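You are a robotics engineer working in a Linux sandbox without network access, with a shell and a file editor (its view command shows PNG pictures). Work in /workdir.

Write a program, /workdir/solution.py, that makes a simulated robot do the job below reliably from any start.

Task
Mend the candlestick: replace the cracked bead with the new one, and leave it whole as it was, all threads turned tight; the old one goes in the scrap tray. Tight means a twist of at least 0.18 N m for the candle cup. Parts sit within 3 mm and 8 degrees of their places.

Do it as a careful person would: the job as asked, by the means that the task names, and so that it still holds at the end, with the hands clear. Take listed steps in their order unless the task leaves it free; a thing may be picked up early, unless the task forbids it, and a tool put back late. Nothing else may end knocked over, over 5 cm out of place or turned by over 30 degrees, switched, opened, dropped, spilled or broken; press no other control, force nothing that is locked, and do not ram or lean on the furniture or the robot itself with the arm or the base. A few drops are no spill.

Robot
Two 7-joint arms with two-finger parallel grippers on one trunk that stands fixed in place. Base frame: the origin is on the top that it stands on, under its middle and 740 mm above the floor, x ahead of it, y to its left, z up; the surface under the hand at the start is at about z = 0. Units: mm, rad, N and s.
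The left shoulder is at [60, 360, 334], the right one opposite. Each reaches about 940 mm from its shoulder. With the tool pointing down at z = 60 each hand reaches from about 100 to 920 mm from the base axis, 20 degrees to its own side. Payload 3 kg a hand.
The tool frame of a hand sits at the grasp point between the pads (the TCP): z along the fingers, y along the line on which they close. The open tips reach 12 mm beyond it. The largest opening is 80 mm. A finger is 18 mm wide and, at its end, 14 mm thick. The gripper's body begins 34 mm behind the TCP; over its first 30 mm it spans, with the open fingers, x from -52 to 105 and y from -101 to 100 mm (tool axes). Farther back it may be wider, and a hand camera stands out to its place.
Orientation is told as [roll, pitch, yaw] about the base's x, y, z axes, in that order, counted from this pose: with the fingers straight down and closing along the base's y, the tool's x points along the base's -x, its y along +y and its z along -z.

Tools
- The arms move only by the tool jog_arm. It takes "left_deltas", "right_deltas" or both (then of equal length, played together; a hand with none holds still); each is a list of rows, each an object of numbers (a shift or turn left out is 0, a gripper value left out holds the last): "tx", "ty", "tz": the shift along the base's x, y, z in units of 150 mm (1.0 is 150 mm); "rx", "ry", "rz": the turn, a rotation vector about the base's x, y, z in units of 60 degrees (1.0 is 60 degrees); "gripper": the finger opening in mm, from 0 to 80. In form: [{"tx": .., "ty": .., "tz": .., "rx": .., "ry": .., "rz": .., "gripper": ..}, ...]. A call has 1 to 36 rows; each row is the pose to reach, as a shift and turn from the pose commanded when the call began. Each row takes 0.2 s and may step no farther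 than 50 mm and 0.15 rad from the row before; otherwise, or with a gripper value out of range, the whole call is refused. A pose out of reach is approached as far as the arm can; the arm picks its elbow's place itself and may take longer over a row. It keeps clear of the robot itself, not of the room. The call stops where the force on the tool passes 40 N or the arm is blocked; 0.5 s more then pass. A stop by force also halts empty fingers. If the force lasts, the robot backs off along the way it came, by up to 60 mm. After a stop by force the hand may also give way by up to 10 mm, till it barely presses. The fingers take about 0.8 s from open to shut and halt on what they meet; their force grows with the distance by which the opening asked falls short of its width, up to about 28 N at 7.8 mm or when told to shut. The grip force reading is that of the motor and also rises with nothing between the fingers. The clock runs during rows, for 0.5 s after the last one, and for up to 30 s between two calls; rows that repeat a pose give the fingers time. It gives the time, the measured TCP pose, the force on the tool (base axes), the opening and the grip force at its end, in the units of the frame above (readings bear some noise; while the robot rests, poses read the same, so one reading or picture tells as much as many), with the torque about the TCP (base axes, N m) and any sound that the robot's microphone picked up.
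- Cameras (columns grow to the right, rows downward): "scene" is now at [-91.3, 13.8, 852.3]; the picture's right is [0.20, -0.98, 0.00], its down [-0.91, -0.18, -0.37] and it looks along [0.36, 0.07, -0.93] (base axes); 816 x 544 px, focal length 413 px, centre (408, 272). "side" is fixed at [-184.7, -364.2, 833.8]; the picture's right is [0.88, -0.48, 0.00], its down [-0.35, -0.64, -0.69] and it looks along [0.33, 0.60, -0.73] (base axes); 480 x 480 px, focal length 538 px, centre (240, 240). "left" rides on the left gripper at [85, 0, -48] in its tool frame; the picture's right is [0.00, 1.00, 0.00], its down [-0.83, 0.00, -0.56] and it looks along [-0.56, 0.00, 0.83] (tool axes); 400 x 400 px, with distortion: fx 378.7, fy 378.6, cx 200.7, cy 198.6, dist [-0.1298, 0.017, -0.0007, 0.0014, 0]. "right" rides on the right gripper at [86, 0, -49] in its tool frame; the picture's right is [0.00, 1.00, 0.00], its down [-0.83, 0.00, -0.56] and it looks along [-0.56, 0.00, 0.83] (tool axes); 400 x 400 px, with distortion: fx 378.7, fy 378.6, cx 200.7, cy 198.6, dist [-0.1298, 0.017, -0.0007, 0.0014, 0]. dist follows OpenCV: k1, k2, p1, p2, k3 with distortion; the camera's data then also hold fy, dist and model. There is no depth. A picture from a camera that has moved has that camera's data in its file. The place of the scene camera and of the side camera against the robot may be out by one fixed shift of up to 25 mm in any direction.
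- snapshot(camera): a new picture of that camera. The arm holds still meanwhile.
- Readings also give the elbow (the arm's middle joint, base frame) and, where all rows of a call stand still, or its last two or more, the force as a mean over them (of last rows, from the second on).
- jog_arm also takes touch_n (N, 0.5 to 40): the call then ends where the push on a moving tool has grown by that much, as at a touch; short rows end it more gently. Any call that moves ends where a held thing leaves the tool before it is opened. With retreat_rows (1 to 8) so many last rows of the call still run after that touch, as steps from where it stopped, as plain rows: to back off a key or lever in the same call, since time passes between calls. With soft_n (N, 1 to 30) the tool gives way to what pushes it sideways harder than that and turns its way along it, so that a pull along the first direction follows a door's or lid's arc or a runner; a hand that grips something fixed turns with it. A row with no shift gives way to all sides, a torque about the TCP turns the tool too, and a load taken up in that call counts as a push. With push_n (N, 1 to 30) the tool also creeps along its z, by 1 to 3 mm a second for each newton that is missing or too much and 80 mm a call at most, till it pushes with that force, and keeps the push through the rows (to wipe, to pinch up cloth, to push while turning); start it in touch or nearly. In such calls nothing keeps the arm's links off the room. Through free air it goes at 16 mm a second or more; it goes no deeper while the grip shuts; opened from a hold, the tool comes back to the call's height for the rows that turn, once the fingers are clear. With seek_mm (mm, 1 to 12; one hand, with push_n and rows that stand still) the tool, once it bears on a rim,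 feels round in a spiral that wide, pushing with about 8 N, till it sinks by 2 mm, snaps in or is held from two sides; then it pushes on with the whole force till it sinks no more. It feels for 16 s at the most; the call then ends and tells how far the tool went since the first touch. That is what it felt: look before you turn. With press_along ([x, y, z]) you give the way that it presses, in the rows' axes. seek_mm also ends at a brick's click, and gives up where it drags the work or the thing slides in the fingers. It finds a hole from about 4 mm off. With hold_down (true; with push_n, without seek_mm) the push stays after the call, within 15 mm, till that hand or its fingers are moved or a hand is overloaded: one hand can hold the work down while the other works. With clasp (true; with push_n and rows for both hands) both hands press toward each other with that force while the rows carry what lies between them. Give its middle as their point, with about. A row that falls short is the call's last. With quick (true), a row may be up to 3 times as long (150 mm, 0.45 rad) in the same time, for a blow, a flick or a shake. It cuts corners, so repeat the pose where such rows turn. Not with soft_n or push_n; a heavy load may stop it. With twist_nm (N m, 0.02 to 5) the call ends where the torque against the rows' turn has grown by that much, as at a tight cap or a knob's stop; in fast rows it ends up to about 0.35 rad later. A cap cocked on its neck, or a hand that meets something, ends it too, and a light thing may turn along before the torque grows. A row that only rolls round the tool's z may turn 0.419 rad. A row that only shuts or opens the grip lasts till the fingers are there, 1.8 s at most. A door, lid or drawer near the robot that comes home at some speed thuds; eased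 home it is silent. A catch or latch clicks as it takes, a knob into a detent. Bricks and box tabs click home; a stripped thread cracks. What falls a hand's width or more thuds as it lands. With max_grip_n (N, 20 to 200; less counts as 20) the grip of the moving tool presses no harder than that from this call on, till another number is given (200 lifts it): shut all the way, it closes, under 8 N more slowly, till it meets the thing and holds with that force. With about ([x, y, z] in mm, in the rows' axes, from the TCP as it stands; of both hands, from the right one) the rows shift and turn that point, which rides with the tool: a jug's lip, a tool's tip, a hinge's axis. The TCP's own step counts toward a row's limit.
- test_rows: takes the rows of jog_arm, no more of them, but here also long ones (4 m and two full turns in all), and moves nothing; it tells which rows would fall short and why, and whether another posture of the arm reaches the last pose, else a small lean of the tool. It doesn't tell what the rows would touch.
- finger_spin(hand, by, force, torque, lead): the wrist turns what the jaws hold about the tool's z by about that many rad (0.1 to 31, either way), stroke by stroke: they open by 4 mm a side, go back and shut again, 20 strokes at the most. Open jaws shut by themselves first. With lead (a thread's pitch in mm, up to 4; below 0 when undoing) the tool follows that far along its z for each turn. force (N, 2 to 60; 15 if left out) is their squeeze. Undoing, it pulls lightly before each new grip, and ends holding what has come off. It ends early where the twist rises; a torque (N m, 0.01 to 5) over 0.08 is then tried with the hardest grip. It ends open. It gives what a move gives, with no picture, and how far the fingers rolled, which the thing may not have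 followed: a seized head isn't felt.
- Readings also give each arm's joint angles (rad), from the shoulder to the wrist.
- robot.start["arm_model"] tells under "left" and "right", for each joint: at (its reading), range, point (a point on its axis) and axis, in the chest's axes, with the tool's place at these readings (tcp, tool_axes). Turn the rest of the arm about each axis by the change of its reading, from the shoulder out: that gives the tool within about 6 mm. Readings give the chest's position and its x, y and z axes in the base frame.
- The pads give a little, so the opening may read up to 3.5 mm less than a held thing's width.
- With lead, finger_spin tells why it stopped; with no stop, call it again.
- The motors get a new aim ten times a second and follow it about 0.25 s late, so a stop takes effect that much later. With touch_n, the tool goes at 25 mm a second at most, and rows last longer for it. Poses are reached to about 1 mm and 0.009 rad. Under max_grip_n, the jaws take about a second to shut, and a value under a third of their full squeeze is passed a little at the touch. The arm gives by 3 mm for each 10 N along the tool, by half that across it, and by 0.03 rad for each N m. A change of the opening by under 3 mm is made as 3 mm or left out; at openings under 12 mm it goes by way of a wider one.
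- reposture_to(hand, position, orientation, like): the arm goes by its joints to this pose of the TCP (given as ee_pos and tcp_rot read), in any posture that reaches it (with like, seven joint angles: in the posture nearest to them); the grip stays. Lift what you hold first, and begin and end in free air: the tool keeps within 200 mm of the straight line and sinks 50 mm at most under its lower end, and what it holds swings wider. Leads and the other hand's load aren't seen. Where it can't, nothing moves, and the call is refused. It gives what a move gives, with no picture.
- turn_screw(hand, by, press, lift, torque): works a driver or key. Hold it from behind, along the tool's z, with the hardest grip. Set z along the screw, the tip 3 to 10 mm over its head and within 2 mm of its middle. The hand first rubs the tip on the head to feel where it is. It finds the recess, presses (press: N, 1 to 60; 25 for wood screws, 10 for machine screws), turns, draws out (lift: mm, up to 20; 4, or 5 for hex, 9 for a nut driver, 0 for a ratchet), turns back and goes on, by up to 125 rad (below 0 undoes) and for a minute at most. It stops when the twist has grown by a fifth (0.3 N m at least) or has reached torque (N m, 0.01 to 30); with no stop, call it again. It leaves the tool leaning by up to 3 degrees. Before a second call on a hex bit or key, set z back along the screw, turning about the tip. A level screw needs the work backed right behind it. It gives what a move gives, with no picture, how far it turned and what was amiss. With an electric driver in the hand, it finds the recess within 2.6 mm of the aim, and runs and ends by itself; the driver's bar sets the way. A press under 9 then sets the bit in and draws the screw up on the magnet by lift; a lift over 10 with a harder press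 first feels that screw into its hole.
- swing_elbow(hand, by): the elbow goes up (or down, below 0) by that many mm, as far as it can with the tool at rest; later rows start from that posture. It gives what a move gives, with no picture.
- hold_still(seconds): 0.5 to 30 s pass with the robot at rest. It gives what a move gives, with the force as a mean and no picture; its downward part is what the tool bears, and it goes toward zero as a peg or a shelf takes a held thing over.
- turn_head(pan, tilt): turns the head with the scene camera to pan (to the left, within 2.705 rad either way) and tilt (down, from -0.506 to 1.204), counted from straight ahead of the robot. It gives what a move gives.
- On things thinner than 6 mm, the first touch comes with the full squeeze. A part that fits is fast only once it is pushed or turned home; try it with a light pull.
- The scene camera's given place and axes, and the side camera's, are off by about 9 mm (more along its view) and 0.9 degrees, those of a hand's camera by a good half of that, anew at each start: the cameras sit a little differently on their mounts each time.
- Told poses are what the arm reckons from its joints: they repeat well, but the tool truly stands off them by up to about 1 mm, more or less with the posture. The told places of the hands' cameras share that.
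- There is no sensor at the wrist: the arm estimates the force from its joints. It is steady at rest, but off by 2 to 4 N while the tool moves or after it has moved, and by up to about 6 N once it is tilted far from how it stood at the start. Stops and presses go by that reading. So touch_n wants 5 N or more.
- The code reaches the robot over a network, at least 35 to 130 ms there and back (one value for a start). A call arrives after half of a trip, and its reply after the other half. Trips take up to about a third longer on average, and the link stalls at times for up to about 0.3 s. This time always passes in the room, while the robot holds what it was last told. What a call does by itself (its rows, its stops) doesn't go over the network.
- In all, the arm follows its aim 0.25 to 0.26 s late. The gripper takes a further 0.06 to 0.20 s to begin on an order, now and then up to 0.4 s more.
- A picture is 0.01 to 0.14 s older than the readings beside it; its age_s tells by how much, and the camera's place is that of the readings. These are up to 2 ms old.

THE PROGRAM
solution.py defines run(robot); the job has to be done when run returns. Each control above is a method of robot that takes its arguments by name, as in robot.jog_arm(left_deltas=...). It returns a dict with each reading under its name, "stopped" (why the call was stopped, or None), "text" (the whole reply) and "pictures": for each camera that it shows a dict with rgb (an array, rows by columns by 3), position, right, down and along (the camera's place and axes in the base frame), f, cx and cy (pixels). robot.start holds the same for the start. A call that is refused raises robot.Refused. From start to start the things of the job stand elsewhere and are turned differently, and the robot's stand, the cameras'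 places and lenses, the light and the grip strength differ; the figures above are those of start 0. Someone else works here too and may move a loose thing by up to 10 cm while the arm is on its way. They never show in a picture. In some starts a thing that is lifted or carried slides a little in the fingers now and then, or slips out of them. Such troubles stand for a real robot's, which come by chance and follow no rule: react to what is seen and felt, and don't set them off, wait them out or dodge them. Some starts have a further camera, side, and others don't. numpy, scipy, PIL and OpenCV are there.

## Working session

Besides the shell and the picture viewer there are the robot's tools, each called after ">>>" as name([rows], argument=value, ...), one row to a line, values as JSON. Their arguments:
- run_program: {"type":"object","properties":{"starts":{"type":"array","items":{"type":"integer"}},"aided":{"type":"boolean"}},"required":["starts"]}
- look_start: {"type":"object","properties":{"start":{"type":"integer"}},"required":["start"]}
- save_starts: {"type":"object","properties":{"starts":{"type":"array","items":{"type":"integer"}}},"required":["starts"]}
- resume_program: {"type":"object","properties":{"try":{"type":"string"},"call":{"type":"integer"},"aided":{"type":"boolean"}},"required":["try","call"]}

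Start 0 reads:
clock: 0.0
left_ee_pos: [459.4, 479.5, 315.0]
left_tcp_rot: [0.0, 0.0, 0.0]
left_contact_force: [0.0, 0.0, 0.0]
left_moment: [0.0, 0.0, 0.0]
left_opening: 80.0
left_grip_force: 0.0
left_joint angles: [-0.291, -0.377, 0.002, 2.513, 0.0, 1.005, -0.291]
left_elbow: [21.9, 349.1, 658.1]
right_ee_pos: [483.5, -37.6, 396.4]
right_tcp_rot: [0.0, 0.0, 0.0]
right_contact_force: [0.0, 0.0, 0.0]
right_moment: [0.0, 0.0, 0.0]
right_opening: 80.0
right_grip_force: 0.1
right_joint angles: [0.564, -0.086, 0.086, 2.004, 0.007, 1.225, 0.644]
right_elbow: [102.0, -324.9, 656.0]
chest position: [-0.1, -0.1, 334.0]
chest axes: [[1.0, 0.0, 0.0], [0.0, 1.0, 0.0], [0.0, 0.0, 1.0]]
head pan, tilt: [0.199, 1.196]
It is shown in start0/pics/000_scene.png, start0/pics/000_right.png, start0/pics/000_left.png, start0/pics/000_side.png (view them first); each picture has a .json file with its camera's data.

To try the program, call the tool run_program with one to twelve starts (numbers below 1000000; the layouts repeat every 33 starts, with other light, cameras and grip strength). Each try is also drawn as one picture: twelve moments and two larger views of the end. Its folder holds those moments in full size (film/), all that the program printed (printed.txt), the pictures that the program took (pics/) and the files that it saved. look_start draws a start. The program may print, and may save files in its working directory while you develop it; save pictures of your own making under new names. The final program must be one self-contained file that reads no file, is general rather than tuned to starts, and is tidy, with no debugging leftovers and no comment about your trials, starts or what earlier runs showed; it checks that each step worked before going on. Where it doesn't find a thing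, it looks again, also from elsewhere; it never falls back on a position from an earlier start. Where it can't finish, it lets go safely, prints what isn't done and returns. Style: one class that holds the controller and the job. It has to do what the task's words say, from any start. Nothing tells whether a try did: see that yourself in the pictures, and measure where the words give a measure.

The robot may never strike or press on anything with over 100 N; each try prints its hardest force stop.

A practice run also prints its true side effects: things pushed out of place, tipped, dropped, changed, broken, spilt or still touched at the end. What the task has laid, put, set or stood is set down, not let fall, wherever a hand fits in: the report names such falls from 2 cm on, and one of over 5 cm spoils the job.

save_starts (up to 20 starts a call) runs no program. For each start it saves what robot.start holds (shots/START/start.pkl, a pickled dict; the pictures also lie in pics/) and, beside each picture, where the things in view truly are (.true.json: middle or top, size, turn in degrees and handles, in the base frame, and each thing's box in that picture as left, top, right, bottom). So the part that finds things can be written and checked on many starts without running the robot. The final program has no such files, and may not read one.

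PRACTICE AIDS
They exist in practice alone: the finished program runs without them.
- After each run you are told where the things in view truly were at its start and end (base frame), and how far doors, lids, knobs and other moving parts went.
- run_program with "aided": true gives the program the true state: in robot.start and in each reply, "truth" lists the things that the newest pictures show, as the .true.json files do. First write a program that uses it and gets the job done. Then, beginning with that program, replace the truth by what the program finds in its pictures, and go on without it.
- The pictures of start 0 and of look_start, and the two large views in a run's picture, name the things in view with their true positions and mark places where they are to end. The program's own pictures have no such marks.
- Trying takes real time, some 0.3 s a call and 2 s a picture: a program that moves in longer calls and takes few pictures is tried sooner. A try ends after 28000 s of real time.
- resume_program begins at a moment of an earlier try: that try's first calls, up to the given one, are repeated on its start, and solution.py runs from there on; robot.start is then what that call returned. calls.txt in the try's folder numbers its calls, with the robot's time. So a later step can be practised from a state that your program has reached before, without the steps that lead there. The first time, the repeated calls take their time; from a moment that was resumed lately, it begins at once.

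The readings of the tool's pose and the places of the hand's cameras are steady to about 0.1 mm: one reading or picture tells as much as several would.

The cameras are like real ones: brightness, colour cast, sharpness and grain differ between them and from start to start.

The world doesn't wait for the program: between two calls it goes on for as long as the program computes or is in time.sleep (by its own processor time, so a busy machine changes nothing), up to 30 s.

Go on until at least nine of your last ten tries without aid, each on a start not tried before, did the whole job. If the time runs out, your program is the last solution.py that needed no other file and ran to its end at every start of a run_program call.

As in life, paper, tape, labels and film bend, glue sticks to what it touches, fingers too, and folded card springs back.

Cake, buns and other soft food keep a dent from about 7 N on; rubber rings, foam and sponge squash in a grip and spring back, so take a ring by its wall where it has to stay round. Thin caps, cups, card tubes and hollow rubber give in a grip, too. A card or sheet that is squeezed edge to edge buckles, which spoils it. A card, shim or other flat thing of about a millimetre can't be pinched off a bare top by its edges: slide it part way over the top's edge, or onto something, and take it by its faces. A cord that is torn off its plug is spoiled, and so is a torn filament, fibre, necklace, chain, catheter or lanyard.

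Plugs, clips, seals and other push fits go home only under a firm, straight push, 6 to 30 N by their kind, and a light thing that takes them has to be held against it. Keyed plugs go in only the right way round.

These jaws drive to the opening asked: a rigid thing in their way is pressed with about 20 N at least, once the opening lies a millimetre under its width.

```bash
cd /workdir; ls -laR . | head -50; cat start0/pics/*.json; nproc; free -g; python3 -c "import sys, numpy, scipy, cv2, PIL; print(sys.version, numpy.__version__, scipy.__version__, cv2.__version__, PIL.__version__)"
```

```text
.:
total 16
drwxr-xr-x  4 agent agent 4096 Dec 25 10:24 .
drwxr-xr-x 22 root  root  4096 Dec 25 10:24 ..
drwxr-xr-x  2 agent agent 4096 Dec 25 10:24 pics
drwxr-xr-x  3 agent agent 4096 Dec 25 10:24 start0

./pics:
total 8
drwxr-xr-x 2 agent agent 4096 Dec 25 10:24 .
drwxr-xr-x 4 agent agent 4096 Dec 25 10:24 ..

./start0:
total 12
drwxr-xr-x 3 agent agent 4096 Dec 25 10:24 .
drwxr-xr-x 4 agent agent 4096 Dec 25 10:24 ..
drwxr-xr-x 2 agent agent 4096 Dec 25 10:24 pics

./start0/pics:
total 1400
drwxr-xr-x 2 agent agent   4096 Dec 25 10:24 .
drwxr-xr-x 3 agent agent   4096 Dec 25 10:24 ..
-rw-r--r-- 1 agent agent    268 Jan  1  1970 000_left.json
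-rw-r--r-- 1 agent agent 162749 Jan  1  1970 000_left.png
-rw-r--r-- 1 agent agent    267 Jan  1  1970 000_right.json
-rw-r--r-- 1 agent agent 210601 Jan  1  1970 000_right.png
-rw-r--r-- 1 agent agent    193 Jan  1  1970 000_scene.json
-rw-r--r-- 1 agent agent 653398 Jan  1  1970 000_scene.png
-rw-r--r-- 1 agent agent    196 Jan  1  1970 000_side.json
-rw-r--r-- 1 agent agent 376058 Jan  1  1970 000_side.png
{"position": [374.3, 479.0, 363.1], "right": [-0.0003, 1.0, 0.0004], "down": [0.8282, -0.0, 0.5604], "along": [0.5604, 0.0005, -0.8282], "f": 378.7, "cx": 200.7, "cy": 198.6, "fy": 378.6, "dist": [-0.1298, 0.017, -0.0007, 0.0014, 0], "model": "radial", "age_s": 0.077}{"position": [397.2, -37.2, 445.6], "right": [-0.0006, 1.0, 0.001], "down": [0.8279, -0.0002, 0.561], "along": [0.561, 0.0011, -0.8279], "f": 378.7, "cx": 200.7, "cy": 198.6, "fy": 378.6, "dist": [-0.1298, 0.017, -0.0007, 0.0014, 0], "model": "radial", "age_s": 0.08}{"position": [-91.3, 13.8, 852.3], "right": [0.197, -0.9804, 0.0], "down": [-0.9122, -0.1833, -0.3666], "along": [0.3594, 0.0722, -0.9304], "f": 412.7, "cx": 408.0, "cy": 272.0, "age_s": 0.098}{"position": [-184.7, -364.2, 833.8], "right": [0.879, -0.4769, 0.0], "down": [-0.3463, -0.6384, -0.6874], "along": [0.3278, 0.6042, -0.7263], "f": 537.5, "cx": 240.0, "cy": 240.0, "age_s": 0.093}2
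               total        used        free      shared  buff/cache   available
Mem:               3           0           3           0           0           3
Swap:              0           0           0
3.13.15 (main, Aug  5 2026, 12:25:43) [GCC 15.3.0] 2.3.5 1.16.1 4.12.0 12.3.0
```

View /workdir/start0/pics/000_scene.png

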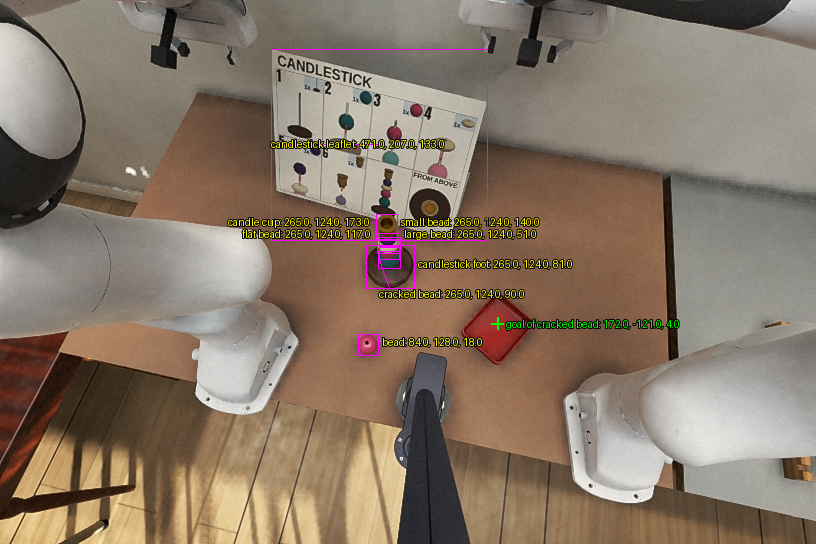

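View /workdir/start0/pics/000_right.png

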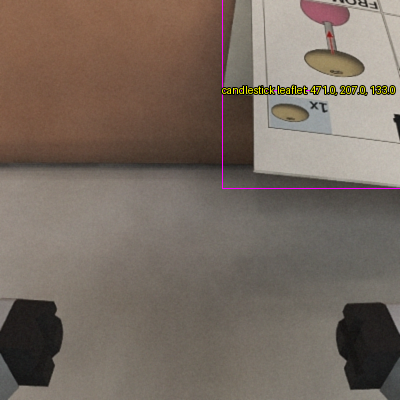

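View /workdir/start0/pics/000_left.png

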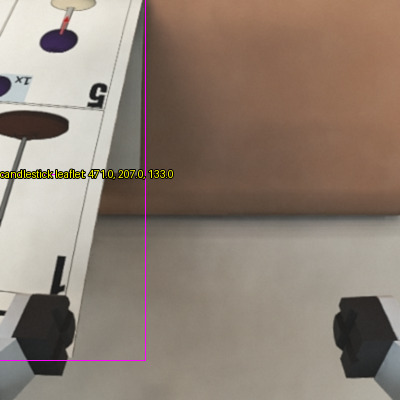

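View /workdir/start0/pics/000_side.png

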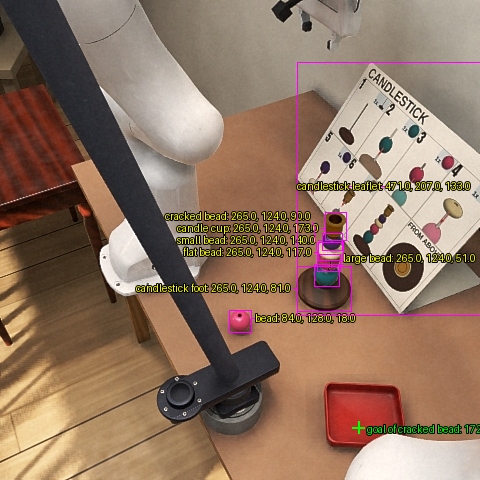

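>>> save_starts(starts=[0,1,2,3,4,5,6,7,8,9,10,11,12,13,14,15,16,17,18,19])

```text
shots/0: start.pkl, pics/000_scene.true.json, pics/000_right.true.json, pics/000_left.true.json, pics/000_side.true.json
shots/1: start.pkl, pics/000_scene.true.json, pics/000_right.true.json, pics/000_left.true.json, pics/000_side.true.json
shots/2: start.pkl, pics/000_scene.true.json, pics/000_right.true.json, pics/000_left.true.json, pics/000_side.true.json
shots/3: start.pkl, pics/000_scene.true.json, pics/000_right.true.json, pics/000_left.true.json, pics/000_side.true.json
shots/4: start.pkl, pics/000_scene.true.json, pics/000_right.true.json, pics/000_left.true.json, pics/000_side.true.json
shots/5: start.pkl, pics/000_scene.true.json, pics/000_right.true.json, pics/000_left.true.json, pics/000_side.true.json
shots/6: start.pkl, pics/000_scene.true.json, pics/000_right.true.json, pics/000_left.true.json, pics/000_side.true.json
shots/7: start.pkl, pics/000_scene.true.json, pics/000_right.true.json, pics/000_left.true.json, pics/000_side.true.json
shots/8: start.pkl, pics/000_scene.true.json, pics/000_right.true.json, pics/000_left.true.json, pics/000_side.true.json
shots/9: start.pkl, pics/000_scene.true.json, pics/000_right.true.json, pics/000_left.true.json, pics/000_side.true.json
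shots/10: start.pkl, pics/000_scene.true.json, pics/000_right.true.json, pics/000_left.true.json, pics/000_side.true.json
shots/11: start.pkl, pics/000_scene.true.json, pics/000_right.true.json, pics/000_left.true.json, pics/000_side.true.json
shots/12: start.pkl, pics/000_scene.true.json, pics/000_right.true.json, pics/000_left.true.json, pics/000_side.true.json
shots/13: start.pkl, pics/000_scene.true.json, pics/000_right.true.json, pics/000_left.true.json, pics/000_side.true.json
shots/14: start.pkl, pics/000_scene.true.json, pics/000_right.true.json, pics/000_left.true.json, pics/000_side.true.json
shots/15: start.pkl, pics/000_scene.true.json, pics/000_right.true.json, pics/000_left.true.json, pics/000_side.true.json
shots/16: start.pkl, pics/000_scene.true.json, pics/000_right.true.json, pics/000_left.true.json, pics/000_side.true.json
shots/17: start.pkl, pics/000_scene.true.json, pics/000_right.true.json, pics/000_left.true.json, pics/000_side.true.json
shots/18: start.pkl, pics/000_scene.true.json, pics/000_right.true.json, pics/000_left.true.json, pics/000_side.true.json
shots/19: start.pkl, pics/000_scene.true.json, pics/000_right.true.json, pics/000_left.true.json, pics/000_side.true.json
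```

```bash
cd /workdir; ls shots/0 shots/0/pics; cat shots/0/pics/000_scene.true.json; echo; python3 -c "
import pickle,pprint,numpy as np
s=pickle.load(open('shots/0/start.pkl','rb'))
for k,v in s.items():
    if k=='pictures':
        for c,p in v.items(): print(c,{a:(b if a!='rgb' else b.shape) for a,b in p.items()})
    else: print(k, pprint.pformat(v,width=200))
"
```

```text
shots/0:
pics
start.pkl

shots/0/pics:
000_left.json
000_left.png
000_left.true.json
000_right.json
000_right.png
000_right.true.json
000_scene.json
000_scene.png
000_scene.true.json
000_side.json
000_side.png
000_side.true.json
{"time_s": 0.0, "things": [{"name": "candlestick foot", "centre": [265.0, 124.0, 81.0], "size": [103.0, 103.0, 162.0], "yaw": -122.0, "tilt": 0, "foot_top_z": [0.0, 162.0], "box": [366, 245, 414, 288]}, {"name": "large bead", "centre": [265.0, 124.0, 51.0], "size": [46.0, 46.0, 42.0], "yaw": -122.0, "tilt": 0, "foot_top_z": [30.0, 72.0], "box": [378, 251, 400, 268]}, {"name": "bead", "centre": [84.0, 128.0, 18.0], "size": [40.0, 40.0, 36.0], "yaw": 9.0, "tilt": 0, "foot_top_z": [0.0, 36.0], "box": [358, 334, 378, 355]}, {"name": "flat bead", "centre": [265.0, 124.0, 117.0], "size": [44.0, 44.0, 19.0], "yaw": -122.0, "tilt": 0, "foot_top_z": [108.0, 127.0], "box": [377, 237, 400, 253]}, {"name": "small bead", "centre": [265.0, 124.0, 140.0], "size": [34.0, 34.0, 26.0], "yaw": -122.0, "tilt": 0, "foot_top_z": [127.0, 153.0], "box": [379, 233, 397, 246]}, {"name": "candle cup", "centre": [265.0, 124.0, 173.0], "size": [36.0, 36.0, 40.0], "yaw": -122.0, "tilt": 0, "foot_top_z": [153.0, 193.0], "box": [376, 214, 397, 239]}, {"name": "cracked bead", "centre": [265.0, 124.0, 90.0], "size": [40.0, 40.0, 36.0], "yaw": -122.0, "tilt": 0, "foot_top_z": [72.0, 108.0], "box": [379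, 247, 399, 259]}, {"name": "scrap tray", "top": [172.0, -121.0, 4.0], "size": [114.0, 94.0], "yaw": 148.0}, {"name": "candlestick leaflet", "centre": [471.0, 207.0, 133.0], "size": [420.0, 193.0, 265.0], "yaw": -96.0, "tilt": 0, "foot_top_z": [0.0, 265.0], "box": [271, 49, 487, 240]}]}
stopped None
text ('clock: 0.0\n'
 'left_ee_pos: [459.4, 479.5, 315.0]\n'
 'left_tcp_rot: [0.0, 0.0, 0.0]\n'
 'left_contact_force: [0.0, 0.0, 0.0]\n'
 'left_moment: [0.0, 0.0, 0.0]\n'
 'left_opening: 80.0\n'
 'left_grip_force: 0.0\n'
 'left_joint angles: [-0.291, -0.377, 0.002, 2.513, 0.0, 1.005, -0.291]\n'
 'left_elbow: [21.9, 349.1, 658.1]\n'
 'right_ee_pos: [483.5, -37.6, 396.4]\n'
 'right_tcp_rot: [0.0, 0.0, 0.0]\n'
 'right_contact_force: [0.0, 0.0, 0.0]\n'
 'right_moment: [0.0, 0.0, 0.0]\n'
 'right_opening: 80.0\n'
 'right_grip_force: 0.1\n'
 'right_joint angles: [0.564, -0.086, 0.086, 2.004, 0.007, 1.225, 0.644]\n'
 'right_elbow: [102.0, -324.9, 656.0]\n'
 'chest position: [-0.1, -0.1, 334.0]\n'
 'chest axes: [[1.0, 0.0, 0.0], [0.0, 1.0, 0.0], [0.0, 0.0, 1.0]]\n'
 'head pan, tilt: [0.199, 1.196]')
clock 0.0
left_ee_pos [459.4, 479.5, 315.0]
left_tcp_rot [0.0, 0.0, 0.0]
left_contact_force [0.0, 0.0, 0.0]
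left_moment [0.0, 0.0, 0.0]
left_opening 80.0
left_grip_force 0.0
left_joint angles [-0.291, -0.377, 0.002, 2.513, 0.0, 1.005, -0.291]
left_elbow [21.9, 349.1, 658.1]
right_ee_pos [483.5, -37.6, 396.4]
right_tcp_rot [0.0, 0.0, 0.0]
right_contact_force [0.0, 0.0, 0.0]
right_moment [0.0, 0.0, 0.0]
right_opening 80.0
right_grip_force 0.1
right_joint angles [0.564, -0.086, 0.086, 2.004, 0.007, 1.225, 0.644]
right_elbow [102.0, -324.9, 656.0]
chest position [-0.1, -0.1, 334.0]
chest axes [[1.0, 0.0, 0.0], [0.0, 1.0, 0.0], [0.0, 0.0, 1.0]]
head pan, tilt [0.199, 1.196]
scene {'position': array([-91.3,  13.8, 852.3]), 'right': array([ 0.197 , -0.9804,  0.    ]), 'down': array([-0.9122, -0.1833, -0.3666]), 'along': array([ 0.3594,  0.0722, -0.9304]), 'f': 412.7, 'cx': 408.0, 'cy': 272.0, 'age_s': 0.098, 'rgb': (544, 816, 3)}
right {'position': array([397.2, -37.2, 445.6]), 'right': array([-6.e-04,  1.e+00,  1.e-03]), 'down': array([ 8.279e-01, -2.000e-04,  5.610e-01]), 'along': array([ 0.561 ,  0.0011, -0.8279]), 'f': 378.7, 'cx': 200.7, 'cy': 198.6, 'fy': 378.6, 'dist': array([-0.1298,  0.017 , -0.0007,  0.0014,  0.    ]), 'model': 'radial', 'age_s': 0.08, 'rgb': (400, 400, 3)}
left {'position': array([374.3, 479. , 363.1]), 'right': array([-3.e-04,  1.e+00,  4.e-04]), 'down': array([ 0.8282, -0.    ,  0.5604]), 'along': array([ 5.604e-01,  5.000e-04, -8.282e-01]), 'f': 378.7, 'cx': 200.7, 'cy': 198.6, 'fy': 378.6, 'dist': array([-0.1298,  0.017 , -0.0007,  0.0014,  0.    ]), 'model': 'radial', 'age_s': 0.077, 'rgb': (400, 400, 3)}
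side {'position': array([-184.7, -364.2,  833.8]), 'right': array([ 0.879 , -0.4769,  0.    ]), 'down': array([-0.3463, -0.6384, -0.6874]), 'along': array([ 0.3278,  0.6042, -0.7263]), 'f': 537.5, 'cx': 240.0, 'cy': 240.0, 'age_s': 0.093, 'rgb': (480, 480, 3)}
arm_model {'left': {'at': [-0.29199, -0.37629, 0.00122, 2.51275, 0.0007, 1.00618, -0.29147],
          'axis': [[0.0, 0.0, -1.0], [-0.2878, 0.9577, 0.0], [0.352, 0.1058, -0.93], [-0.2867, 0.958, 0.0005], [-0.8088, -0.2423, 0.5359], [-0.287, 0.9579, -0.0001], [0.0008, 0.0004, 1.0]],
          'point': [[60.0, 360.0, 0.0], [60.0, 360.0, 0.0], [-51.2, 326.6, 293.9], [22.3, 348.6, 324.2], [375.2, 454.2, 188.1], [375.2, 454.2, 188.1], [459.4, 479.5, 81.0]],
          'range': [[-2.86234, 2.86234], [-1.72788, 1.72788], [-2.86234, 2.86234], [0.10472, 3.03687], [-2.86234, 2.86234], [-0.57596, 3.12414], [-3.64774, 2.07694]],
          'slides': [False, False, False, False, False, False, False],
          'tcp': [459.3, 479.4, -19.0],
          'tool_axes': [[-1.0, 0.0003, 0.0008], [0.0003, 1.0, -0.0004], [-0.0008, -0.0004, -1.0]]},
 'right': {'at': [0.56304, -0.08639, 0.08465, 2.00277, 0.00768, 1.22452, 0.64438],
           'axis': [[0.0, 0.0, 1.0], [-0.5338, 0.8456, 0.0], [-0.0729, -0.046, 0.9963], [-0.6031, 0.7976, -0.0073], [0.7519, 0.5654, -0.3391], [-0.601, 0.7992, -0.0001], [0.0003, 0.0001, -1.0]],
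           'point': [[60.0, -360.0, 0.0], [60.0, -360.0, 0.0], [37.0, -374.5, 314.9], [102.5, -324.9, 321.9], [413.2, -90.5, 269.4], [413.2, -90.5, 269.4], [483.5, -37.6, 162.4]],
           'range': [[-2.86234, 2.86234], [-1.72788, 1.72788], [-2.86234, 2.86234], [0.10472, 3.03687], [-2.86234, 2.86234], [-0.57596, 3.12414], [-3.64774, 2.07694]],
           'slides': [False, False, False, False, False, False, False],
           'tcp': [483.6, -37.6, 62.4],
           'tool_axes': [[-1.0, -0.0005, -0.0003], [-0.0005, 1.0, 0.0001], [0.0003, 0.0001, -1.0]]}}
```

>>> save_starts(starts=[20,21,22,23,24,25,26,27,28,29,30,31,32,33,34,35,36,37,38,39])

```text
shots/20: start.pkl, pics/000_scene.true.json, pics/000_right.true.json, pics/000_left.true.json, pics/000_side.true.json
shots/21: start.pkl, pics/000_scene.true.json, pics/000_right.true.json, pics/000_left.true.json, pics/000_side.true.json
shots/22: start.pkl, pics/000_scene.true.json, pics/000_right.true.json, pics/000_left.true.json, pics/000_side.true.json
shots/23: start.pkl, pics/000_scene.true.json, pics/000_right.true.json, pics/000_left.true.json, pics/000_side.true.json
shots/24: start.pkl, pics/000_scene.true.json, pics/000_right.true.json, pics/000_left.true.json, pics/000_side.true.json
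shots/25: start.pkl, pics/000_scene.true.json, pics/000_right.true.json, pics/000_left.true.json, pics/000_side.true.json
shots/26: start.pkl, pics/000_scene.true.json, pics/000_right.true.json, pics/000_left.true.json, pics/000_side.true.json
shots/27: start.pkl, pics/000_scene.true.json, pics/000_right.true.json, pics/000_left.true.json, pics/000_side.true.json
shots/28: start.pkl, pics/000_scene.true.json, pics/000_right.true.json, pics/000_left.true.json, pics/000_side.true.json
shots/29: start.pkl, pics/000_scene.true.json, pics/000_right.true.json, pics/000_left.true.json, pics/000_side.true.json
shots/30: start.pkl, pics/000_scene.true.json, pics/000_right.true.json, pics/000_left.true.json, pics/000_side.true.json
shots/31: start.pkl, pics/000_scene.true.json, pics/000_right.true.json, pics/000_left.true.json, pics/000_side.true.json
shots/32: start.pkl, pics/000_scene.true.json, pics/000_right.true.json, pics/000_left.true.json, pics/000_side.true.json
shots/33: start.pkl, pics/000_scene.true.json, pics/000_right.true.json, pics/000_left.true.json, pics/000_side.true.json
shots/34: start.pkl, pics/000_scene.true.json, pics/000_right.true.json, pics/000_left.true.json, pics/000_side.true.json
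shots/35: start.pkl, pics/000_scene.true.json, pics/000_right.true.json, pics/000_left.true.json, pics/000_side.true.json
shots/36: start.pkl, pics/000_scene.true.json, pics/000_right.true.json, pics/000_left.true.json, pics/000_side.true.json
shots/37: start.pkl, pics/000_scene.true.json, pics/000_right.true.json, pics/000_left.true.json, pics/000_side.true.json
shots/38: start.pkl, pics/000_scene.true.json, pics/000_right.true.json, pics/000_left.true.json, pics/000_side.true.json
shots/39: start.pkl, pics/000_scene.true.json, pics/000_right.true.json, pics/000_left.true.json, pics/000_side.true.json
```

```bash
cd /workdir; cat > summ.py <<'E'
import json,pickle,glob
for s in range(40):
    st=pickle.load(open(f'shots/{s}/start.pkl','rb'))
    th={}
    for f in glob.glob(f'shots/{s}/pics/*.true.json'):
        for t in json.load(open(f))['things']: th[t['name']]=t
    print('---',s,list(st['pictures']),'L',st['left_ee_pos'],'R',st['right_ee_pos'],st['head pan, tilt'], st['arm_model']['left']['point'][0],st['arm_model']['right']['point'][0],st['chest position'])
    o=[]
    for n,t in sorted(th.items(), key=lambda kv:(kv[1].get('centre') or kv[1].get('top'))[2]):
        c=t.get('centre') or t.get('top')
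        o.append(f"{n}:{[int(v) for v in c]}{[int(v) for v in t['size']]}y{int(t['yaw'])}")
    print('   ','; '.join(o).replace(', ',','))
E
python3 summ.py
```

```text
--- 0 ['scene', 'right', 'left', 'side'] L [459.4, 479.5, 315.0] R [483.5, -37.6, 396.4] [0.199, 1.196] [60.0, 360.0, 0.0] [60.0, -360.0, 0.0] [-0.1, -0.1, 334.0]
    scrap tray:[172,-121,4][114,94]y148; bead:[84,128,18][40,40,36]y9; large bead:[265,124,51][46,46,42]y-122; candlestick foot:[265,124,81][103,103,162]y-122; cracked bead:[265,124,90][40,40,36]y-122; flat bead:[265,124,117][44,44,19]y-122; candlestick leaflet:[471,207,133][420,193,265]y-96; small bead:[265,124,140][34,34,26]y-122; candle cup:[265,124,173][36,36,40]y-122
--- 1 ['scene', 'right', 'left', 'side'] L [444.2, 194.8, 363.4] R [486.8, -249.4, 385.3] [-0.436, 1.189] [60.0, 360.0, 0.0] [60.0, -360.0, 0.0] [0.0, -0.1, 333.9]
    scrap tray:[43,-156,4][114,94]y-82; bead:[247,-98,18][40,40,36]y39; large bead:[189,42,51][46,46,42]y-105; candlestick foot:[189,42,81][103,103,162]y-105; cracked bead:[189,42,90][40,40,36]y-105; flat bead:[189,42,117][44,44,19]y-105; candlestick leaflet:[428,24,133][420,193,265]y-79; small bead:[189,42,140][34,34,26]y-105; candle cup:[189,42,173][36,36,40]y-105
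--- 2 ['scene', 'right', 'left', 'side'] L [545.9, -37.6, 348.5] R [446.3, -482.9, 392.6] [-0.454, 1.239] [60.0, 360.0, 0.0] [60.0, -360.0, 0.0] [0.0, 0.0, 334.0]
    scrap tray:[230,-318,4][114,94]y-62; bead:[268,-89,18][40,40,36]y-3; large bead:[53,-144,51][46,46,42]y-59; candlestick foot:[53,-144,81][103,103,162]y-59; cracked bead:[53,-144,90][40,40,36]y-59; flat bead:[53,-144,117][44,44,19]y-59; candlestick leaflet:[427,-97,133][420,193,265]y-92; small bead:[53,-144,140][34,34,26]y-59; candle cup:[53,-144,173][36,36,40]y-59
--- 3 ['scene', 'right', 'left', 'side'] L [483.0, 48.8, 371.5] R [512.4, -397.3, 317.3] [-0.312, 1.225] [60.0, 360.0, 0.0] [60.0, -360.0, 0.0] [0.1, -0.1, 333.9]
    scrap tray:[61,-137,4][114,94]y-71; bead:[222,-159,18][40,40,36]y121; large bead:[264,-37,51][46,46,42]y-124; candlestick foot:[264,-37,81][103,103,162]y-124; cracked bead:[264,-37,90][40,40,36]y-124; flat bead:[264,-37,117][44,44,19]y-124; candlestick leaflet:[482,93,133][420,193,265]y-81; small bead:[264,-37,140][34,34,26]y-124; candle cup:[264,-37,173][36,36,40]y-124
--- 4 ['scene', 'right', 'left', 'side'] L [457.6, 374.1, 392.4] R [477.4, -86.5, 380.5] [-0.12, 1.229] [60.0, 360.0, 0.0] [60.0, -360.0, 0.0] [-0.1, -0.1, 334.0]
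    scrap tray:[154,-183,4][114,94]y67; bead:[155,-8,18][40,40,36]y24; large bead:[184,111,51][46,46,42]y-17; candlestick foot:[184,111,81][103,103,162]y-17; cracked bead:[184,111,90][40,40,36]y-17; flat bead:[184,111,117][44,44,19]y-17; candlestick leaflet:[403,108,133][420,193,265]y-102; small bead:[184,111,140][34,34,26]y-17; candle cup:[184,111,173][36,36,40]y-17
--- 5 ['scene', 'right', 'left', 'side'] L [455.2, 167.5, 345.3] R [461.4, -307.7, 349.4] [-0.44, 1.215] [60.0, 360.0, 0.0] [60.0, -360.0, 0.0] [0.1, 0.1, 334.0]
    scrap tray:[102,-164,4][114,94]y177; bead:[185,107,18][40,40,36]y-81; large bead:[277,-24,51][46,46,42]y-83; candlestick foot:[277,-24,81][103,103,162]y-83; cracked bead:[277,-24,90][40,40,36]y-83; flat bead:[277,-24,117][44,44,19]y-83; candlestick leaflet:[497,57,133][420,193,265]y-88; small bead:[277,-24,140][34,34,26]y-83; candle cup:[277,-24,173][36,36,40]y-83
--- 6 ['scene', 'right', 'left', 'side'] L [435.0, 512.1, 359.6] R [484.5, 32.0, 312.2] [0.091, 1.236] [60.0, 360.0, 0.0] [60.0, -360.0, 0.0] [0.1, 0.0, 334.0]
    scrap tray:[139,-86,4][114,94]y-5; bead:[18,92,18][40,40,36]y170; large bead:[177,141,51][46,46,42]y-165; candlestick foot:[177,141,81][103,103,162]y-165; cracked bead:[177,141,90][40,40,36]y-165; flat bead:[177,141,117][44,44,19]y-165; candlestick leaflet:[404,216,133][420,193,265]y-99; small bead:[177,141,140][34,34,26]y-165; candle cup:[177,141,173][36,36,40]y-165
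--- 7 ['scene', 'right', 'left', 'side'] L [397.8, 429.4, 374.8] R [484.9, 9.7, 313.5] [-0.122, 1.199] [60.0, 360.0, 0.0] [60.0, -360.0, 0.0] [0.1, -0.0, 333.9]
    scrap tray:[40,-154,4][114,94]y-58; bead:[90,-3,18][40,40,36]y27; large bead:[215,126,51][46,46,42]y-154; candlestick foot:[215,126,81][103,103,162]y-154; cracked bead:[215,126,90][40,40,36]y-154; flat bead:[215,126,117][44,44,19]y-154; candlestick leaflet:[440,206,133][420,193,265]y-87; small bead:[215,126,140][34,34,26]y-154; candle cup:[215,126,173][36,36,40]y-154
--- 8 ['scene', 'right', 'left', 'side'] L [327.0, 493.5, 317.3] R [550.8, 102.1, 353.7] [0.393, 1.054] [60.0, 360.0, 0.0] [60.0, -360.0, 0.0] [-0.1, -0.0, 334.0]
    scrap tray:[179,-139,4][114,94]y116; bead:[91,43,18][40,40,36]y16; large bead:[164,241,51][46,46,42]y-118; candlestick foot:[164,241,81][103,103,162]y-118; cracked bead:[164,241,90][40,40,36]y-118; flat bead:[164,241,117][44,44,19]y-118; candlestick leaflet:[475,83,133][420,193,265]y-78; small bead:[164,241,140][34,34,26]y-118; candle cup:[164,241,173][36,36,40]y-118
--- 9 ['scene', 'right', 'left', 'side'] L [422.3, 522.5, 408.5] R [484.8, 17.2, 304.2] [-0.054, 1.253] [60.0, 360.0, 0.0] [60.0, -360.0, 0.0] [0.1, 0.0, 334.0]
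    scrap tray:[58,-150,4][114,94]y-111; bead:[124,26,18][40,40,36]y-3; large bead:[100,134,51][46,46,42]y-60; candlestick foot:[100,134,81][103,103,162]y-60; cracked bead:[100,134,90][40,40,36]y-60; flat bead:[100,134,117][44,44,19]y-60; candlestick leaflet:[437,128,133][420,193,265]y-102; small bead:[100,134,140][34,34,26]y-60; candle cup:[100,134,173][36,36,40]y-60
--- 10 ['scene', 'right', 'left', 'side'] L [467.7, 454.7, 341.2] R [528.5, -46.2, 377.7] [-0.3, 1.251] [60.0, 360.0, 0.0] [60.0, -360.0, 0.0] [0.1, 0.0, 334.0]
    scrap tray:[144,-161,4][114,94]y-58; bead:[108,-20,18][40,40,36]y134; large bead:[156,127,51][46,46,42]y-58; candlestick foot:[156,127,81][103,103,162]y-58; cracked bead:[156,127,90][40,40,36]y-58; flat bead:[156,127,117][44,44,19]y-58; candlestick leaflet:[374,209,133][420,193,265]y-94; small bead:[156,127,140][34,34,26]y-58; candle cup:[156,127,173][36,36,40]y-58
--- 11 ['scene', 'right', 'left', 'side'] L [527.7, -74.4, 380.3] R [468.0, -481.7, 369.6] [-0.18, 1.225] [60.0, 360.0, 0.0] [60.0, -360.0, 0.0] [0.1, 0.2, 333.9]
    scrap tray:[211,-224,4][114,94]y-9; bead:[45,-158,18][40,40,36]y-17; large bead:[237,-67,51][46,46,42]y-139; candlestick foot:[237,-67,81][103,103,162]y-139; cracked bead:[237,-67,90][40,40,36]y-139; flat bead:[237,-67,117][44,44,19]y-139; candlestick leaflet:[505,-84,133][420,193,265]y-89; small bead:[237,-67,140][34,34,26]y-139; candle cup:[237,-67,173][36,36,40]y-139
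--- 12 ['scene', 'right', 'left', 'side'] L [459.3, 471.5, 371.3] R [485.2, -5.6, 382.6] [0.227, 1.119] [60.0, 360.0, 0.0] [60.0, -360.0, 0.0] [0.1, 0.1, 334.1]
    scrap tray:[71,-157,4][114,94]y-74; bead:[153,13,18][40,40,36]y-72; large bead:[169,142,51][46,46,42]y-45; candlestick foot:[169,142,81][103,103,162]y-45; cracked bead:[169,142,90][40,40,36]y-45; flat bead:[169,142,117][44,44,19]y-45; candlestick leaflet:[439,68,133][420,193,265]y-84; small bead:[169,142,140][34,34,26]y-45; candle cup:[169,142,173][36,36,40]y-45
--- 13 ['scene', 'right', 'left', 'side'] L [412.0, 461.1, 367.9] R [535.7, 53.6, 325.2] [-0.065, 1.056] [60.0, 360.0, 0.0] [60.0, -360.0, 0.0] [0.0, -0.1, 333.8]
    scrap tray:[67,-167,4][114,94]y-99; bead:[181,3,18][40,40,36]y179; large bead:[130,146,51][46,46,42]y-75; candlestick foot:[130,146,81][103,103,162]y-75; cracked bead:[130,146,90][40,40,36]y-75; flat bead:[130,146,117][44,44,19]y-75; candlestick leaflet:[432,-40,133][420,193,265]y-70; small bead:[130,146,140][34,34,26]y-75; candle cup:[130,146,173][36,36,40]y-75
--- 14 ['scene', 'right', 'left', 'side'] L [595.2, 237.3, 356.5] R [554.5, -362.5, 378.6] [-0.372, 1.056] [60.0, 360.0, 0.0] [60.0, -360.0, 0.0] [0.0, 0.2, 333.8]
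    scrap tray:[74,-141,4][114,94]y104; bead:[111,109,18][40,40,36]y-142; large bead:[238,-16,51][46,46,42]y-75; candlestick foot:[238,-16,81][103,103,162]y-75; cracked bead:[238,-16,90][40,40,36]y-75; flat bead:[238,-16,117][44,44,19]y-75; candlestick leaflet:[474,-90,133][420,193,265]y-83; small bead:[238,-16,140][34,34,26]y-75; candle cup:[238,-16,173][36,36,40]y-75
--- 15 ['scene', 'right', 'left', 'side'] L [520.1, 213.8, 348.9] R [553.7, -246.3, 366.7] [0.22, 1.148] [60.0, 360.0, 0.0] [60.0, -360.0, 0.0] [0.1, -0.2, 334.0]
    scrap tray:[85,163,4][114,94]y119; bead:[109,39,18][40,40,36]y-77; large bead:[240,-79,51][46,46,42]y134; candlestick foot:[240,-79,81][103,103,162]y134; cracked bead:[240,-79,90][40,40,36]y134; flat bead:[240,-79,117][44,44,19]y134; small bead:[240,-79,140][34,34,26]y134; candle cup:[240,-79,173][36,36,40]y134
--- 16 ['scene', 'right', 'left', 'side'] L [367.4, 523.0, 411.3] R [483.6, 37.5, 319.8] [0.548, 1.25] [60.0, 360.0, 0.0] [60.0, -360.0, 0.0] [-0.1, 0.0, 334.1]
    scrap tray:[145,-6,4][114,94]y-19; bead:[222,125,18][40,40,36]y-70; large bead:[50,183,51][46,46,42]y-75; candlestick foot:[50,183,81][103,103,162]y-75; cracked bead:[50,183,90][40,40,36]y-75; flat bead:[50,183,117][44,44,19]y-75; candlestick leaflet:[413,91,133][420,193,265]y-100; small bead:[50,183,140][34,34,26]y-75; candle cup:[50,183,173][36,36,40]y-75
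--- 17 ['scene', 'right', 'left', 'side'] L [374.8, 524.8, 323.0] R [478.8, 75.3, 406.4] [0.241, 1.204] [60.0, 360.0, 0.0] [60.0, -360.0, 0.0] [-0.0, -0.1, 334.0]
    scrap tray:[137,-166,4][114,94]y-128; bead:[129,-31,18][40,40,36]y69; large bead:[100,157,51][46,46,42]y-99; candlestick foot:[100,157,81][103,103,162]y-99; cracked bead:[100,157,90][40,40,36]y-99; flat bead:[100,157,117][44,44,19]y-99; candlestick leaflet:[436,148,133][420,193,265]y-84; small bead:[100,157,140][34,34,26]y-99; candle cup:[100,157,173][36,36,40]y-99
--- 18 ['scene', 'right', 'left', 'side'] L [410.7, 520.1, 411.3] R [475.5, 92.1, 390.7] [-0.002, 1.25] [60.0, 360.0, 0.0] [60.0, -360.0, 0.0] [0.0, 0.1, 333.9]
    scrap tray:[155,-139,4][114,94]y-163; bead:[175,48,18][40,40,36]y-65; large bead:[91,205,51][46,46,42]y-102; candlestick foot:[91,205,81][103,103,162]y-102; cracked bead:[91,205,90][40,40,36]y-102; flat bead:[91,205,117][44,44,19]y-102; candlestick leaflet:[413,108,133][420,193,265]y-100; small bead:[91,205,140][34,34,26]y-102; candle cup:[91,205,173][36,36,40]y-102
--- 19 ['scene', 'right', 'left', 'side'] L [479.8, 387.2, 325.8] R [588.6, -43.3, 345.6] [0.305, 1.201] [60.0, 360.0, 0.0] [60.0, -360.0, 0.0] [0.0, 0.0, 333.9]
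    scrap tray:[70,202,4][114,94]y-169; bead:[39,-87,18][40,40,36]y-162; large bead:[138,25,51][46,46,42]y70; candlestick foot:[138,25,81][103,103,162]y70; cracked bead:[138,25,90][40,40,36]y70; flat bead:[138,25,117][44,44,19]y70; small bead:[138,25,140][34,34,26]y70; candle cup:[138,25,173][36,36,40]y70
--- 20 ['scene', 'right', 'left', 'side'] L [497.1, 269.4, 327.2] R [515.2, -196.8, 399.9] [-0.342, 1.251] [60.0, 360.0, 0.0] [60.0, -360.0, 0.0] [-0.0, 0.0, 334.0]
    scrap tray:[45,-161,4][114,94]y102; bead:[34,154,18][40,40,36]y-144; large bead:[122,3,51][46,46,42]y-85; candlestick foot:[122,3,81][103,103,162]y-85; cracked bead:[122,3,90][40,40,36]y-85; flat bead:[122,3,117][44,44,19]y-85; candlestick leaflet:[391,97,133][420,193,265]y-103; small bead:[122,3,140][34,34,26]y-85; candle cup:[122,3,173][36,36,40]y-85
--- 21 ['scene', 'right', 'left', 'side'] L [437.2, 509.9, 324.8] R [484.9, 0.4, 315.7] [0.267, 1.138] [60.0, 360.0, 0.0] [60.0, -360.0, 0.0] [0.1, 0.2, 334.0]
    scrap tray:[144,-157,4][114,94]y-61; bead:[195,21,18][40,40,36]y37; large bead:[127,133,51][46,46,42]y-110; candlestick foot:[127,133,81][103,103,162]y-110; cracked bead:[127,133,90][40,40,36]y-110; flat bead:[127,133,117][44,44,19]y-110; candlestick leaflet:[401,0,133][420,193,265]y-92; small bead:[127,133,140][34,34,26]y-110; candle cup:[127,133,173][36,36,40]y-110
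--- 22 ['scene', 'right', 'left', 'side'] L [476.8, 445.5, 347.8] R [547.6, -116.4, 343.8] [0.234, 1.054] [60.0, 360.0, 0.0] [60.0, -360.0, 0.0] [-0.2, 0.2, 334.0]
    scrap tray:[225,-161,4][114,94]y-111; bead:[231,-48,18][40,40,36]y5; large bead:[204,142,51][46,46,42]y-123; candlestick foot:[204,142,81][103,103,162]y-123; cracked bead:[204,142,90][40,40,36]y-123; flat bead:[204,142,117][44,44,19]y-123; candlestick leaflet:[482,95,133][420,193,265]y-80; small bead:[204,142,140][34,34,26]y-123; candle cup:[204,142,173][36,36,40]y-123
--- 23 ['scene', 'right', 'left', 'side'] L [497.3, 468.2, 325.2] R [556.9, -56.6, 307.3] [-0.038, 1.115] [60.0, 360.0, 0.0] [60.0, -360.0, 0.0] [0.2, -0.0, 334.0]
    scrap tray:[101,-177,4][114,94]y-121; bead:[166,-47,18][40,40,36]y137; large bead:[194,147,51][46,46,42]y-162; candlestick foot:[194,147,81][103,103,162]y-162; cracked bead:[194,147,90][40,40,36]y-162; flat bead:[194,147,117][44,44,19]y-162; candlestick leaflet:[426,146,133][420,193,265]y-98; small bead:[194,147,140][34,34,26]y-162; candle cup:[194,147,173][36,36,40]y-162
--- 24 ['scene', 'right', 'left', 'side'] L [465.6, 484.5, 357.2] R [483.8, 34.4, 319.6] [0.136, 1.119] [60.0, 360.0, 0.0] [60.0, -360.0, 0.0] [0.0, 0.2, 334.0]
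    scrap tray:[152,-147,4][114,94]y-82; bead:[239,66,18][40,40,36]y79; large bead:[109,109,51][46,46,42]y-21; candlestick foot:[109,109,81][103,103,162]y-21; cracked bead:[109,109,90][40,40,36]y-21; flat bead:[109,109,117][44,44,19]y-21; candlestick leaflet:[404,1,133][420,193,265]y-88; small bead:[109,109,140][34,34,26]y-21; candle cup:[109,109,173][36,36,40]y-21
--- 25 ['scene', 'right', 'left', 'side'] L [551.0, 355.5, 366.5] R [484.7, -23.1, 333.9] [-0.096, 1.23] [60.0, 360.0, 0.0] [60.0, -360.0, 0.0] [0.1, 0.1, 334.1]
    scrap tray:[199,-67,12][120,100,24]y105; bead:[89,-62,18][40,40,36]y156; large bead:[226,109,51][46,46,42]y-94; candlestick foot:[226,109,81][103,103,162]y-94; cracked bead:[226,109,90][40,40,36]y-94; flat bead:[226,109,117][44,44,19]y-94; candlestick leaflet:[462,164,133][420,193,265]y-84; small bead:[226,109,140][34,34,26]y-94; candle cup:[226,109,173][36,36,40]y-94
--- 26 ['scene', 'right', 'left', 'side'] L [550.7, 197.9, 303.3] R [464.6, -310.5, 330.0] [-0.216, 1.187] [60.0, 360.0, 0.0] [60.0, -360.0, 0.0] [-0.2, 0.1, 333.9]
    scrap tray:[74,-167,4][114,94]y-69; bead:[133,-25,18][40,40,36]y178; large bead:[266,6,51][46,46,42]y-63; candlestick foot:[266,6,81][103,103,162]y-63; cracked bead:[266,6,90][40,40,36]y-63; flat bead:[266,6,117][44,44,19]y-63; candlestick leaflet:[481,13,133][420,193,265]y-87; small bead:[266,6,140][34,34,26]y-63; candle cup:[266,6,173][36,36,40]y-63
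--- 27 ['scene', 'right', 'left', 'side'] L [599.7, -76.7, 305.9] R [396.0, -450.1, 390.5] [-0.26, 1.035] [60.0, 360.0, 0.0] [60.0, -360.0, 0.0] [0.2, -0.0, 333.9]
    scrap tray:[157,52,4][114,94]y109; bead:[108,-75,18][40,40,36]y-42; large bead:[18,-173,51][46,46,42]y92; candlestick foot:[18,-173,81][103,103,162]y92; cracked bead:[18,-173,90][40,40,36]y92; flat bead:[18,-173,117][44,44,19]y92; small bead:[18,-173,140][34,34,26]y92; candle cup:[18,-173,173][36,36,40]y92
--- 28 ['scene', 'right', 'left', 'side'] L [562.8, 162.2, 302.1] R [445.5, -338.8, 328.8] [-0.03, 1.21] [60.0, 360.0, 0.0] [60.0, -360.0, 0.0] [0.0, 0.1, 334.0]
    scrap tray:[226,-152,12][120,100,24]y-178; bead:[67,-121,18][40,40,36]y-68; large bead:[257,18,51][46,46,42]y-109; candlestick foot:[257,18,81][103,103,162]y-109; cracked bead:[257,18,90][40,40,36]y-109; flat bead:[257,18,117][44,44,19]y-109; candlestick leaflet:[464,16,133][420,193,265]y-84; small bead:[257,18,140][34,34,26]y-109; candle cup:[257,18,173][36,36,40]y-109
--- 29 ['scene', 'right', 'left', 'side'] L [464.7, 136.2, 382.2] R [562.8, -278.3, 340.4] [-0.689, 1.201] [60.0, 360.0, 0.0] [60.0, -360.0, 0.0] [-0.1, 0.0, 334.0]
    scrap tray:[80,-191,4][114,94]y-98; bead:[160,-84,18][40,40,36]y99; large bead:[127,44,51][46,46,42]y-98; candlestick foot:[127,44,81][103,103,162]y-98; cracked bead:[127,44,90][40,40,36]y-98; flat bead:[127,44,117][44,44,19]y-98; candlestick leaflet:[447,148,133][420,193,265]y-83; small bead:[127,44,140][34,34,26]y-98; candle cup:[127,44,173][36,36,40]y-98
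--- 30 ['scene', 'right', 'left', 'side'] L [491.3, 318.2, 306.9] R [482.6, -47.9, 358.5] [0.122, 1.169] [60.0, 360.0, 0.0] [60.0, -360.0, 0.0] [-0.0, -0.0, 334.0]
    scrap tray:[197,-53,4][114,94]y2; bead:[11,-120,18][40,40,36]y-49; large bead:[195,108,51][46,46,42]y-124; candlestick foot:[195,108,81][103,103,162]y-124; cracked bead:[195,108,90][40,40,36]y-124; flat bead:[195,108,117][44,44,19]y-124; candlestick leaflet:[403,-97,133][420,193,265]y-86; small bead:[195,108,140][34,34,26]y-124; candle cup:[195,108,173][36,36,40]y-124
--- 31 ['scene', 'right', 'left', 'side'] L [422.4, 522.1, 391.5] R [482.1, 53.4, 320.8] [0.044, 1.148] [60.0, 360.0, 0.0] [60.0, -360.0, 0.0] [0.0, -0.1, 334.0]
    scrap tray:[176,-115,4][114,94]y58; bead:[210,39,18][40,40,36]y114; large bead:[79,165,51][46,46,42]y-83; candlestick foot:[79,165,81][103,103,162]y-83; cracked bead:[79,165,90][40,40,36]y-83; flat bead:[79,165,117][44,44,19]y-83; candlestick leaflet:[437,3,133][420,193,265]y-85; small bead:[79,165,140][34,34,26]y-83; candle cup:[79,165,173][36,36,40]y-83
--- 32 ['scene', 'right', 'left', 'side'] L [417.8, 372.5, 360.4] R [479.5, -72.0, 386.9] [0.119, 1.227] [60.0, 360.0, 0.0] [60.0, -360.0, 0.0] [-0.0, 0.1, 333.9]
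    scrap tray:[46,-164,4][114,94]y-79; bead:[212,-8,18][40,40,36]y-33; large bead:[164,113,51][46,46,42]y-89; candlestick foot:[164,113,81][103,103,162]y-89; cracked bead:[164,113,90][40,40,36]y-89; flat bead:[164,113,117][44,44,19]y-89; candlestick leaflet:[458,183,133][420,193,265]y-105; small bead:[164,113,140][34,34,26]y-89; candle cup:[164,113,173][36,36,40]y-89
--- 33 ['scene', 'right', 'left', 'side'] L [478.4, 471.7, 336.8] R [558.5, -41.8, 366.7] [0.166, 1.192] [60.0, 360.0, 0.0] [60.0, -360.0, 0.0] [0.1, 0.0, 334.0]
    scrap tray:[172,-121,4][114,94]y148; bead:[84,128,18][40,40,36]y9; large bead:[265,124,51][46,46,42]y-122; candlestick foot:[265,124,81][103,103,162]y-122; cracked bead:[265,124,90][40,40,36]y-122; flat bead:[265,124,117][44,44,19]y-122; candlestick leaflet:[471,207,133][420,193,265]y-96; small bead:[265,124,140][34,34,26]y-122; candle cup:[265,124,173][36,36,40]y-122
--- 34 ['scene', 'right', 'left', 'side'] L [458.5, 157.9, 390.7] R [509.8, -224.5, 402.1] [-0.18, 1.127] [60.0, 360.0, 0.0] [60.0, -360.0, 0.0] [0.0, 0.0, 334.0]
    scrap tray:[43,-156,4][114,94]y-82; bead:[247,-98,18][40,40,36]y39; large bead:[189,42,51][46,46,42]y-105; candlestick foot:[189,42,81][103,103,162]y-105; cracked bead:[189,42,90][40,40,36]y-105; flat bead:[189,42,117][44,44,19]y-105; candlestick leaflet:[428,24,133][420,193,265]y-79; small bead:[189,42,140][34,34,26]y-105; candle cup:[189,42,173][36,36,40]y-105
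--- 35 ['scene', 'right', 'left', 'side'] L [573.0, -55.5, 316.2] R [355.4, -404.7, 309.3] [-0.557, 1.211] [60.0, 360.0, 0.0] [60.0, -360.0, 0.0] [-0.0, 0.1, 334.0]
    scrap tray:[230,-318,12][120,100,24]y-62; bead:[268,-89,18][40,40,36]y-3; large bead:[53,-144,51][46,46,42]y-59; candlestick foot:[53,-144,81][103,103,162]y-59; cracked bead:[53,-144,90][40,40,36]y-59; flat bead:[53,-144,117][44,44,19]y-59; candlestick leaflet:[427,-97,133][420,193,265]y-92; small bead:[53,-144,140][34,34,26]y-59; candle cup:[53,-144,173][36,36,40]y-59
--- 36 ['scene', 'right', 'left', 'side'] L [560.9, 1.9, 323.6] R [489.6, -431.7, 363.2] [-0.513, 1.246] [60.0, 360.0, 0.0] [60.0, -360.0, 0.0] [0.1, 0.0, 334.1]
    scrap tray:[61,-137,4][114,94]y-71; bead:[222,-159,18][40,40,36]y121; large bead:[264,-37,51][46,46,42]y-124; candlestick foot:[264,-37,81][103,103,162]y-124; cracked bead:[264,-37,90][40,40,36]y-124; flat bead:[264,-37,117][44,44,19]y-124; candlestick leaflet:[482,93,133][420,193,265]y-81; small bead:[264,-37,140][34,34,26]y-124; candle cup:[264,-37,173][36,36,40]y-124
--- 37 ['scene', 'right', 'left', 'side'] L [490.5, 292.1, 396.3] R [578.7, -109.7, 323.3] [0.044, 1.037] [60.0, 360.0, 0.0] [60.0, -360.0, 0.0] [-0.0, 0.0, 333.9]
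    scrap tray:[154,-183,4][114,94]y67; bead:[155,-8,18][40,40,36]y24; large bead:[184,111,51][46,46,42]y-17; candlestick foot:[184,111,81][103,103,162]y-17; cracked bead:[184,111,90][40,40,36]y-17; flat bead:[184,111,117][44,44,19]y-17; candlestick leaflet:[403,108,133][420,193,265]y-102; small bead:[184,111,140][34,34,26]y-17; candle cup:[184,111,173][36,36,40]y-17
--- 38 ['scene', 'right', 'left', 'side'] L [472.3, 110.6, 359.7] R [453.7, -287.2, 406.4] [-0.435, 1.131] [60.0, 360.0, 0.0] [60.0, -360.0, 0.0] [-0.1, 0.0, 334.0]
    scrap tray:[102,-164,4][114,94]y177; bead:[185,107,18][40,40,36]y-81; large bead:[277,-24,51][46,46,42]y-83; candlestick foot:[277,-24,81][103,103,162]y-83; cracked bead:[277,-24,90][40,40,36]y-83; flat bead:[277,-24,117][44,44,19]y-83; candlestick leaflet:[497,57,133][420,193,265]y-88; small bead:[277,-24,140][34,34,26]y-83; candle cup:[277,-24,173][36,36,40]y-83
--- 39 ['scene', 'right', 'left', 'side'] L [425.6, 485.5, 411.4] R [532.0, 66.3, 348.2] [0.278, 1.25] [60.0, 360.0, 0.0] [60.0, -360.0, 0.0] [-0.1, 0.1, 333.9]
    scrap tray:[139,-86,4][114,94]y-5; bead:[18,92,18][40,40,36]y170; large bead:[177,141,51][46,46,42]y-165; candlestick foot:[177,141,81][103,103,162]y-165; cracked bead:[177,141,90][40,40,36]y-165; flat bead:[177,141,117][44,44,19]y-165; candlestick leaflet:[404,216,133][420,193,265]y-99; small bead:[177,141,140][34,34,26]y-165; candle cup:[177,141,173][36,36,40]y-165
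```

```bash
cd /workdir; mkdir -p view; cat > mont.py <<'E'
import pickle,cv2,numpy as np
for k in range(0,36,6):
    ims=[]
    for s in range(k,k+6):
        st=pickle.load(open(f'shots/{s}/start.pkl','rb'))
        im=st['pictures']['scene']['rgb'][:,:,::-1].copy()
        im=cv2.resize(im,(816,544))
        cv2.putText(im,str(s),(10,40),0,1.2,(0,255,0),2)
        ims.append(im)
    cv2.imwrite(f'view/m{k}.png',np.vstack([np.hstack(ims[i:i+2]) for i in (0,2,4)]))
E
python3 mont.py
```

```text
(no output)
```

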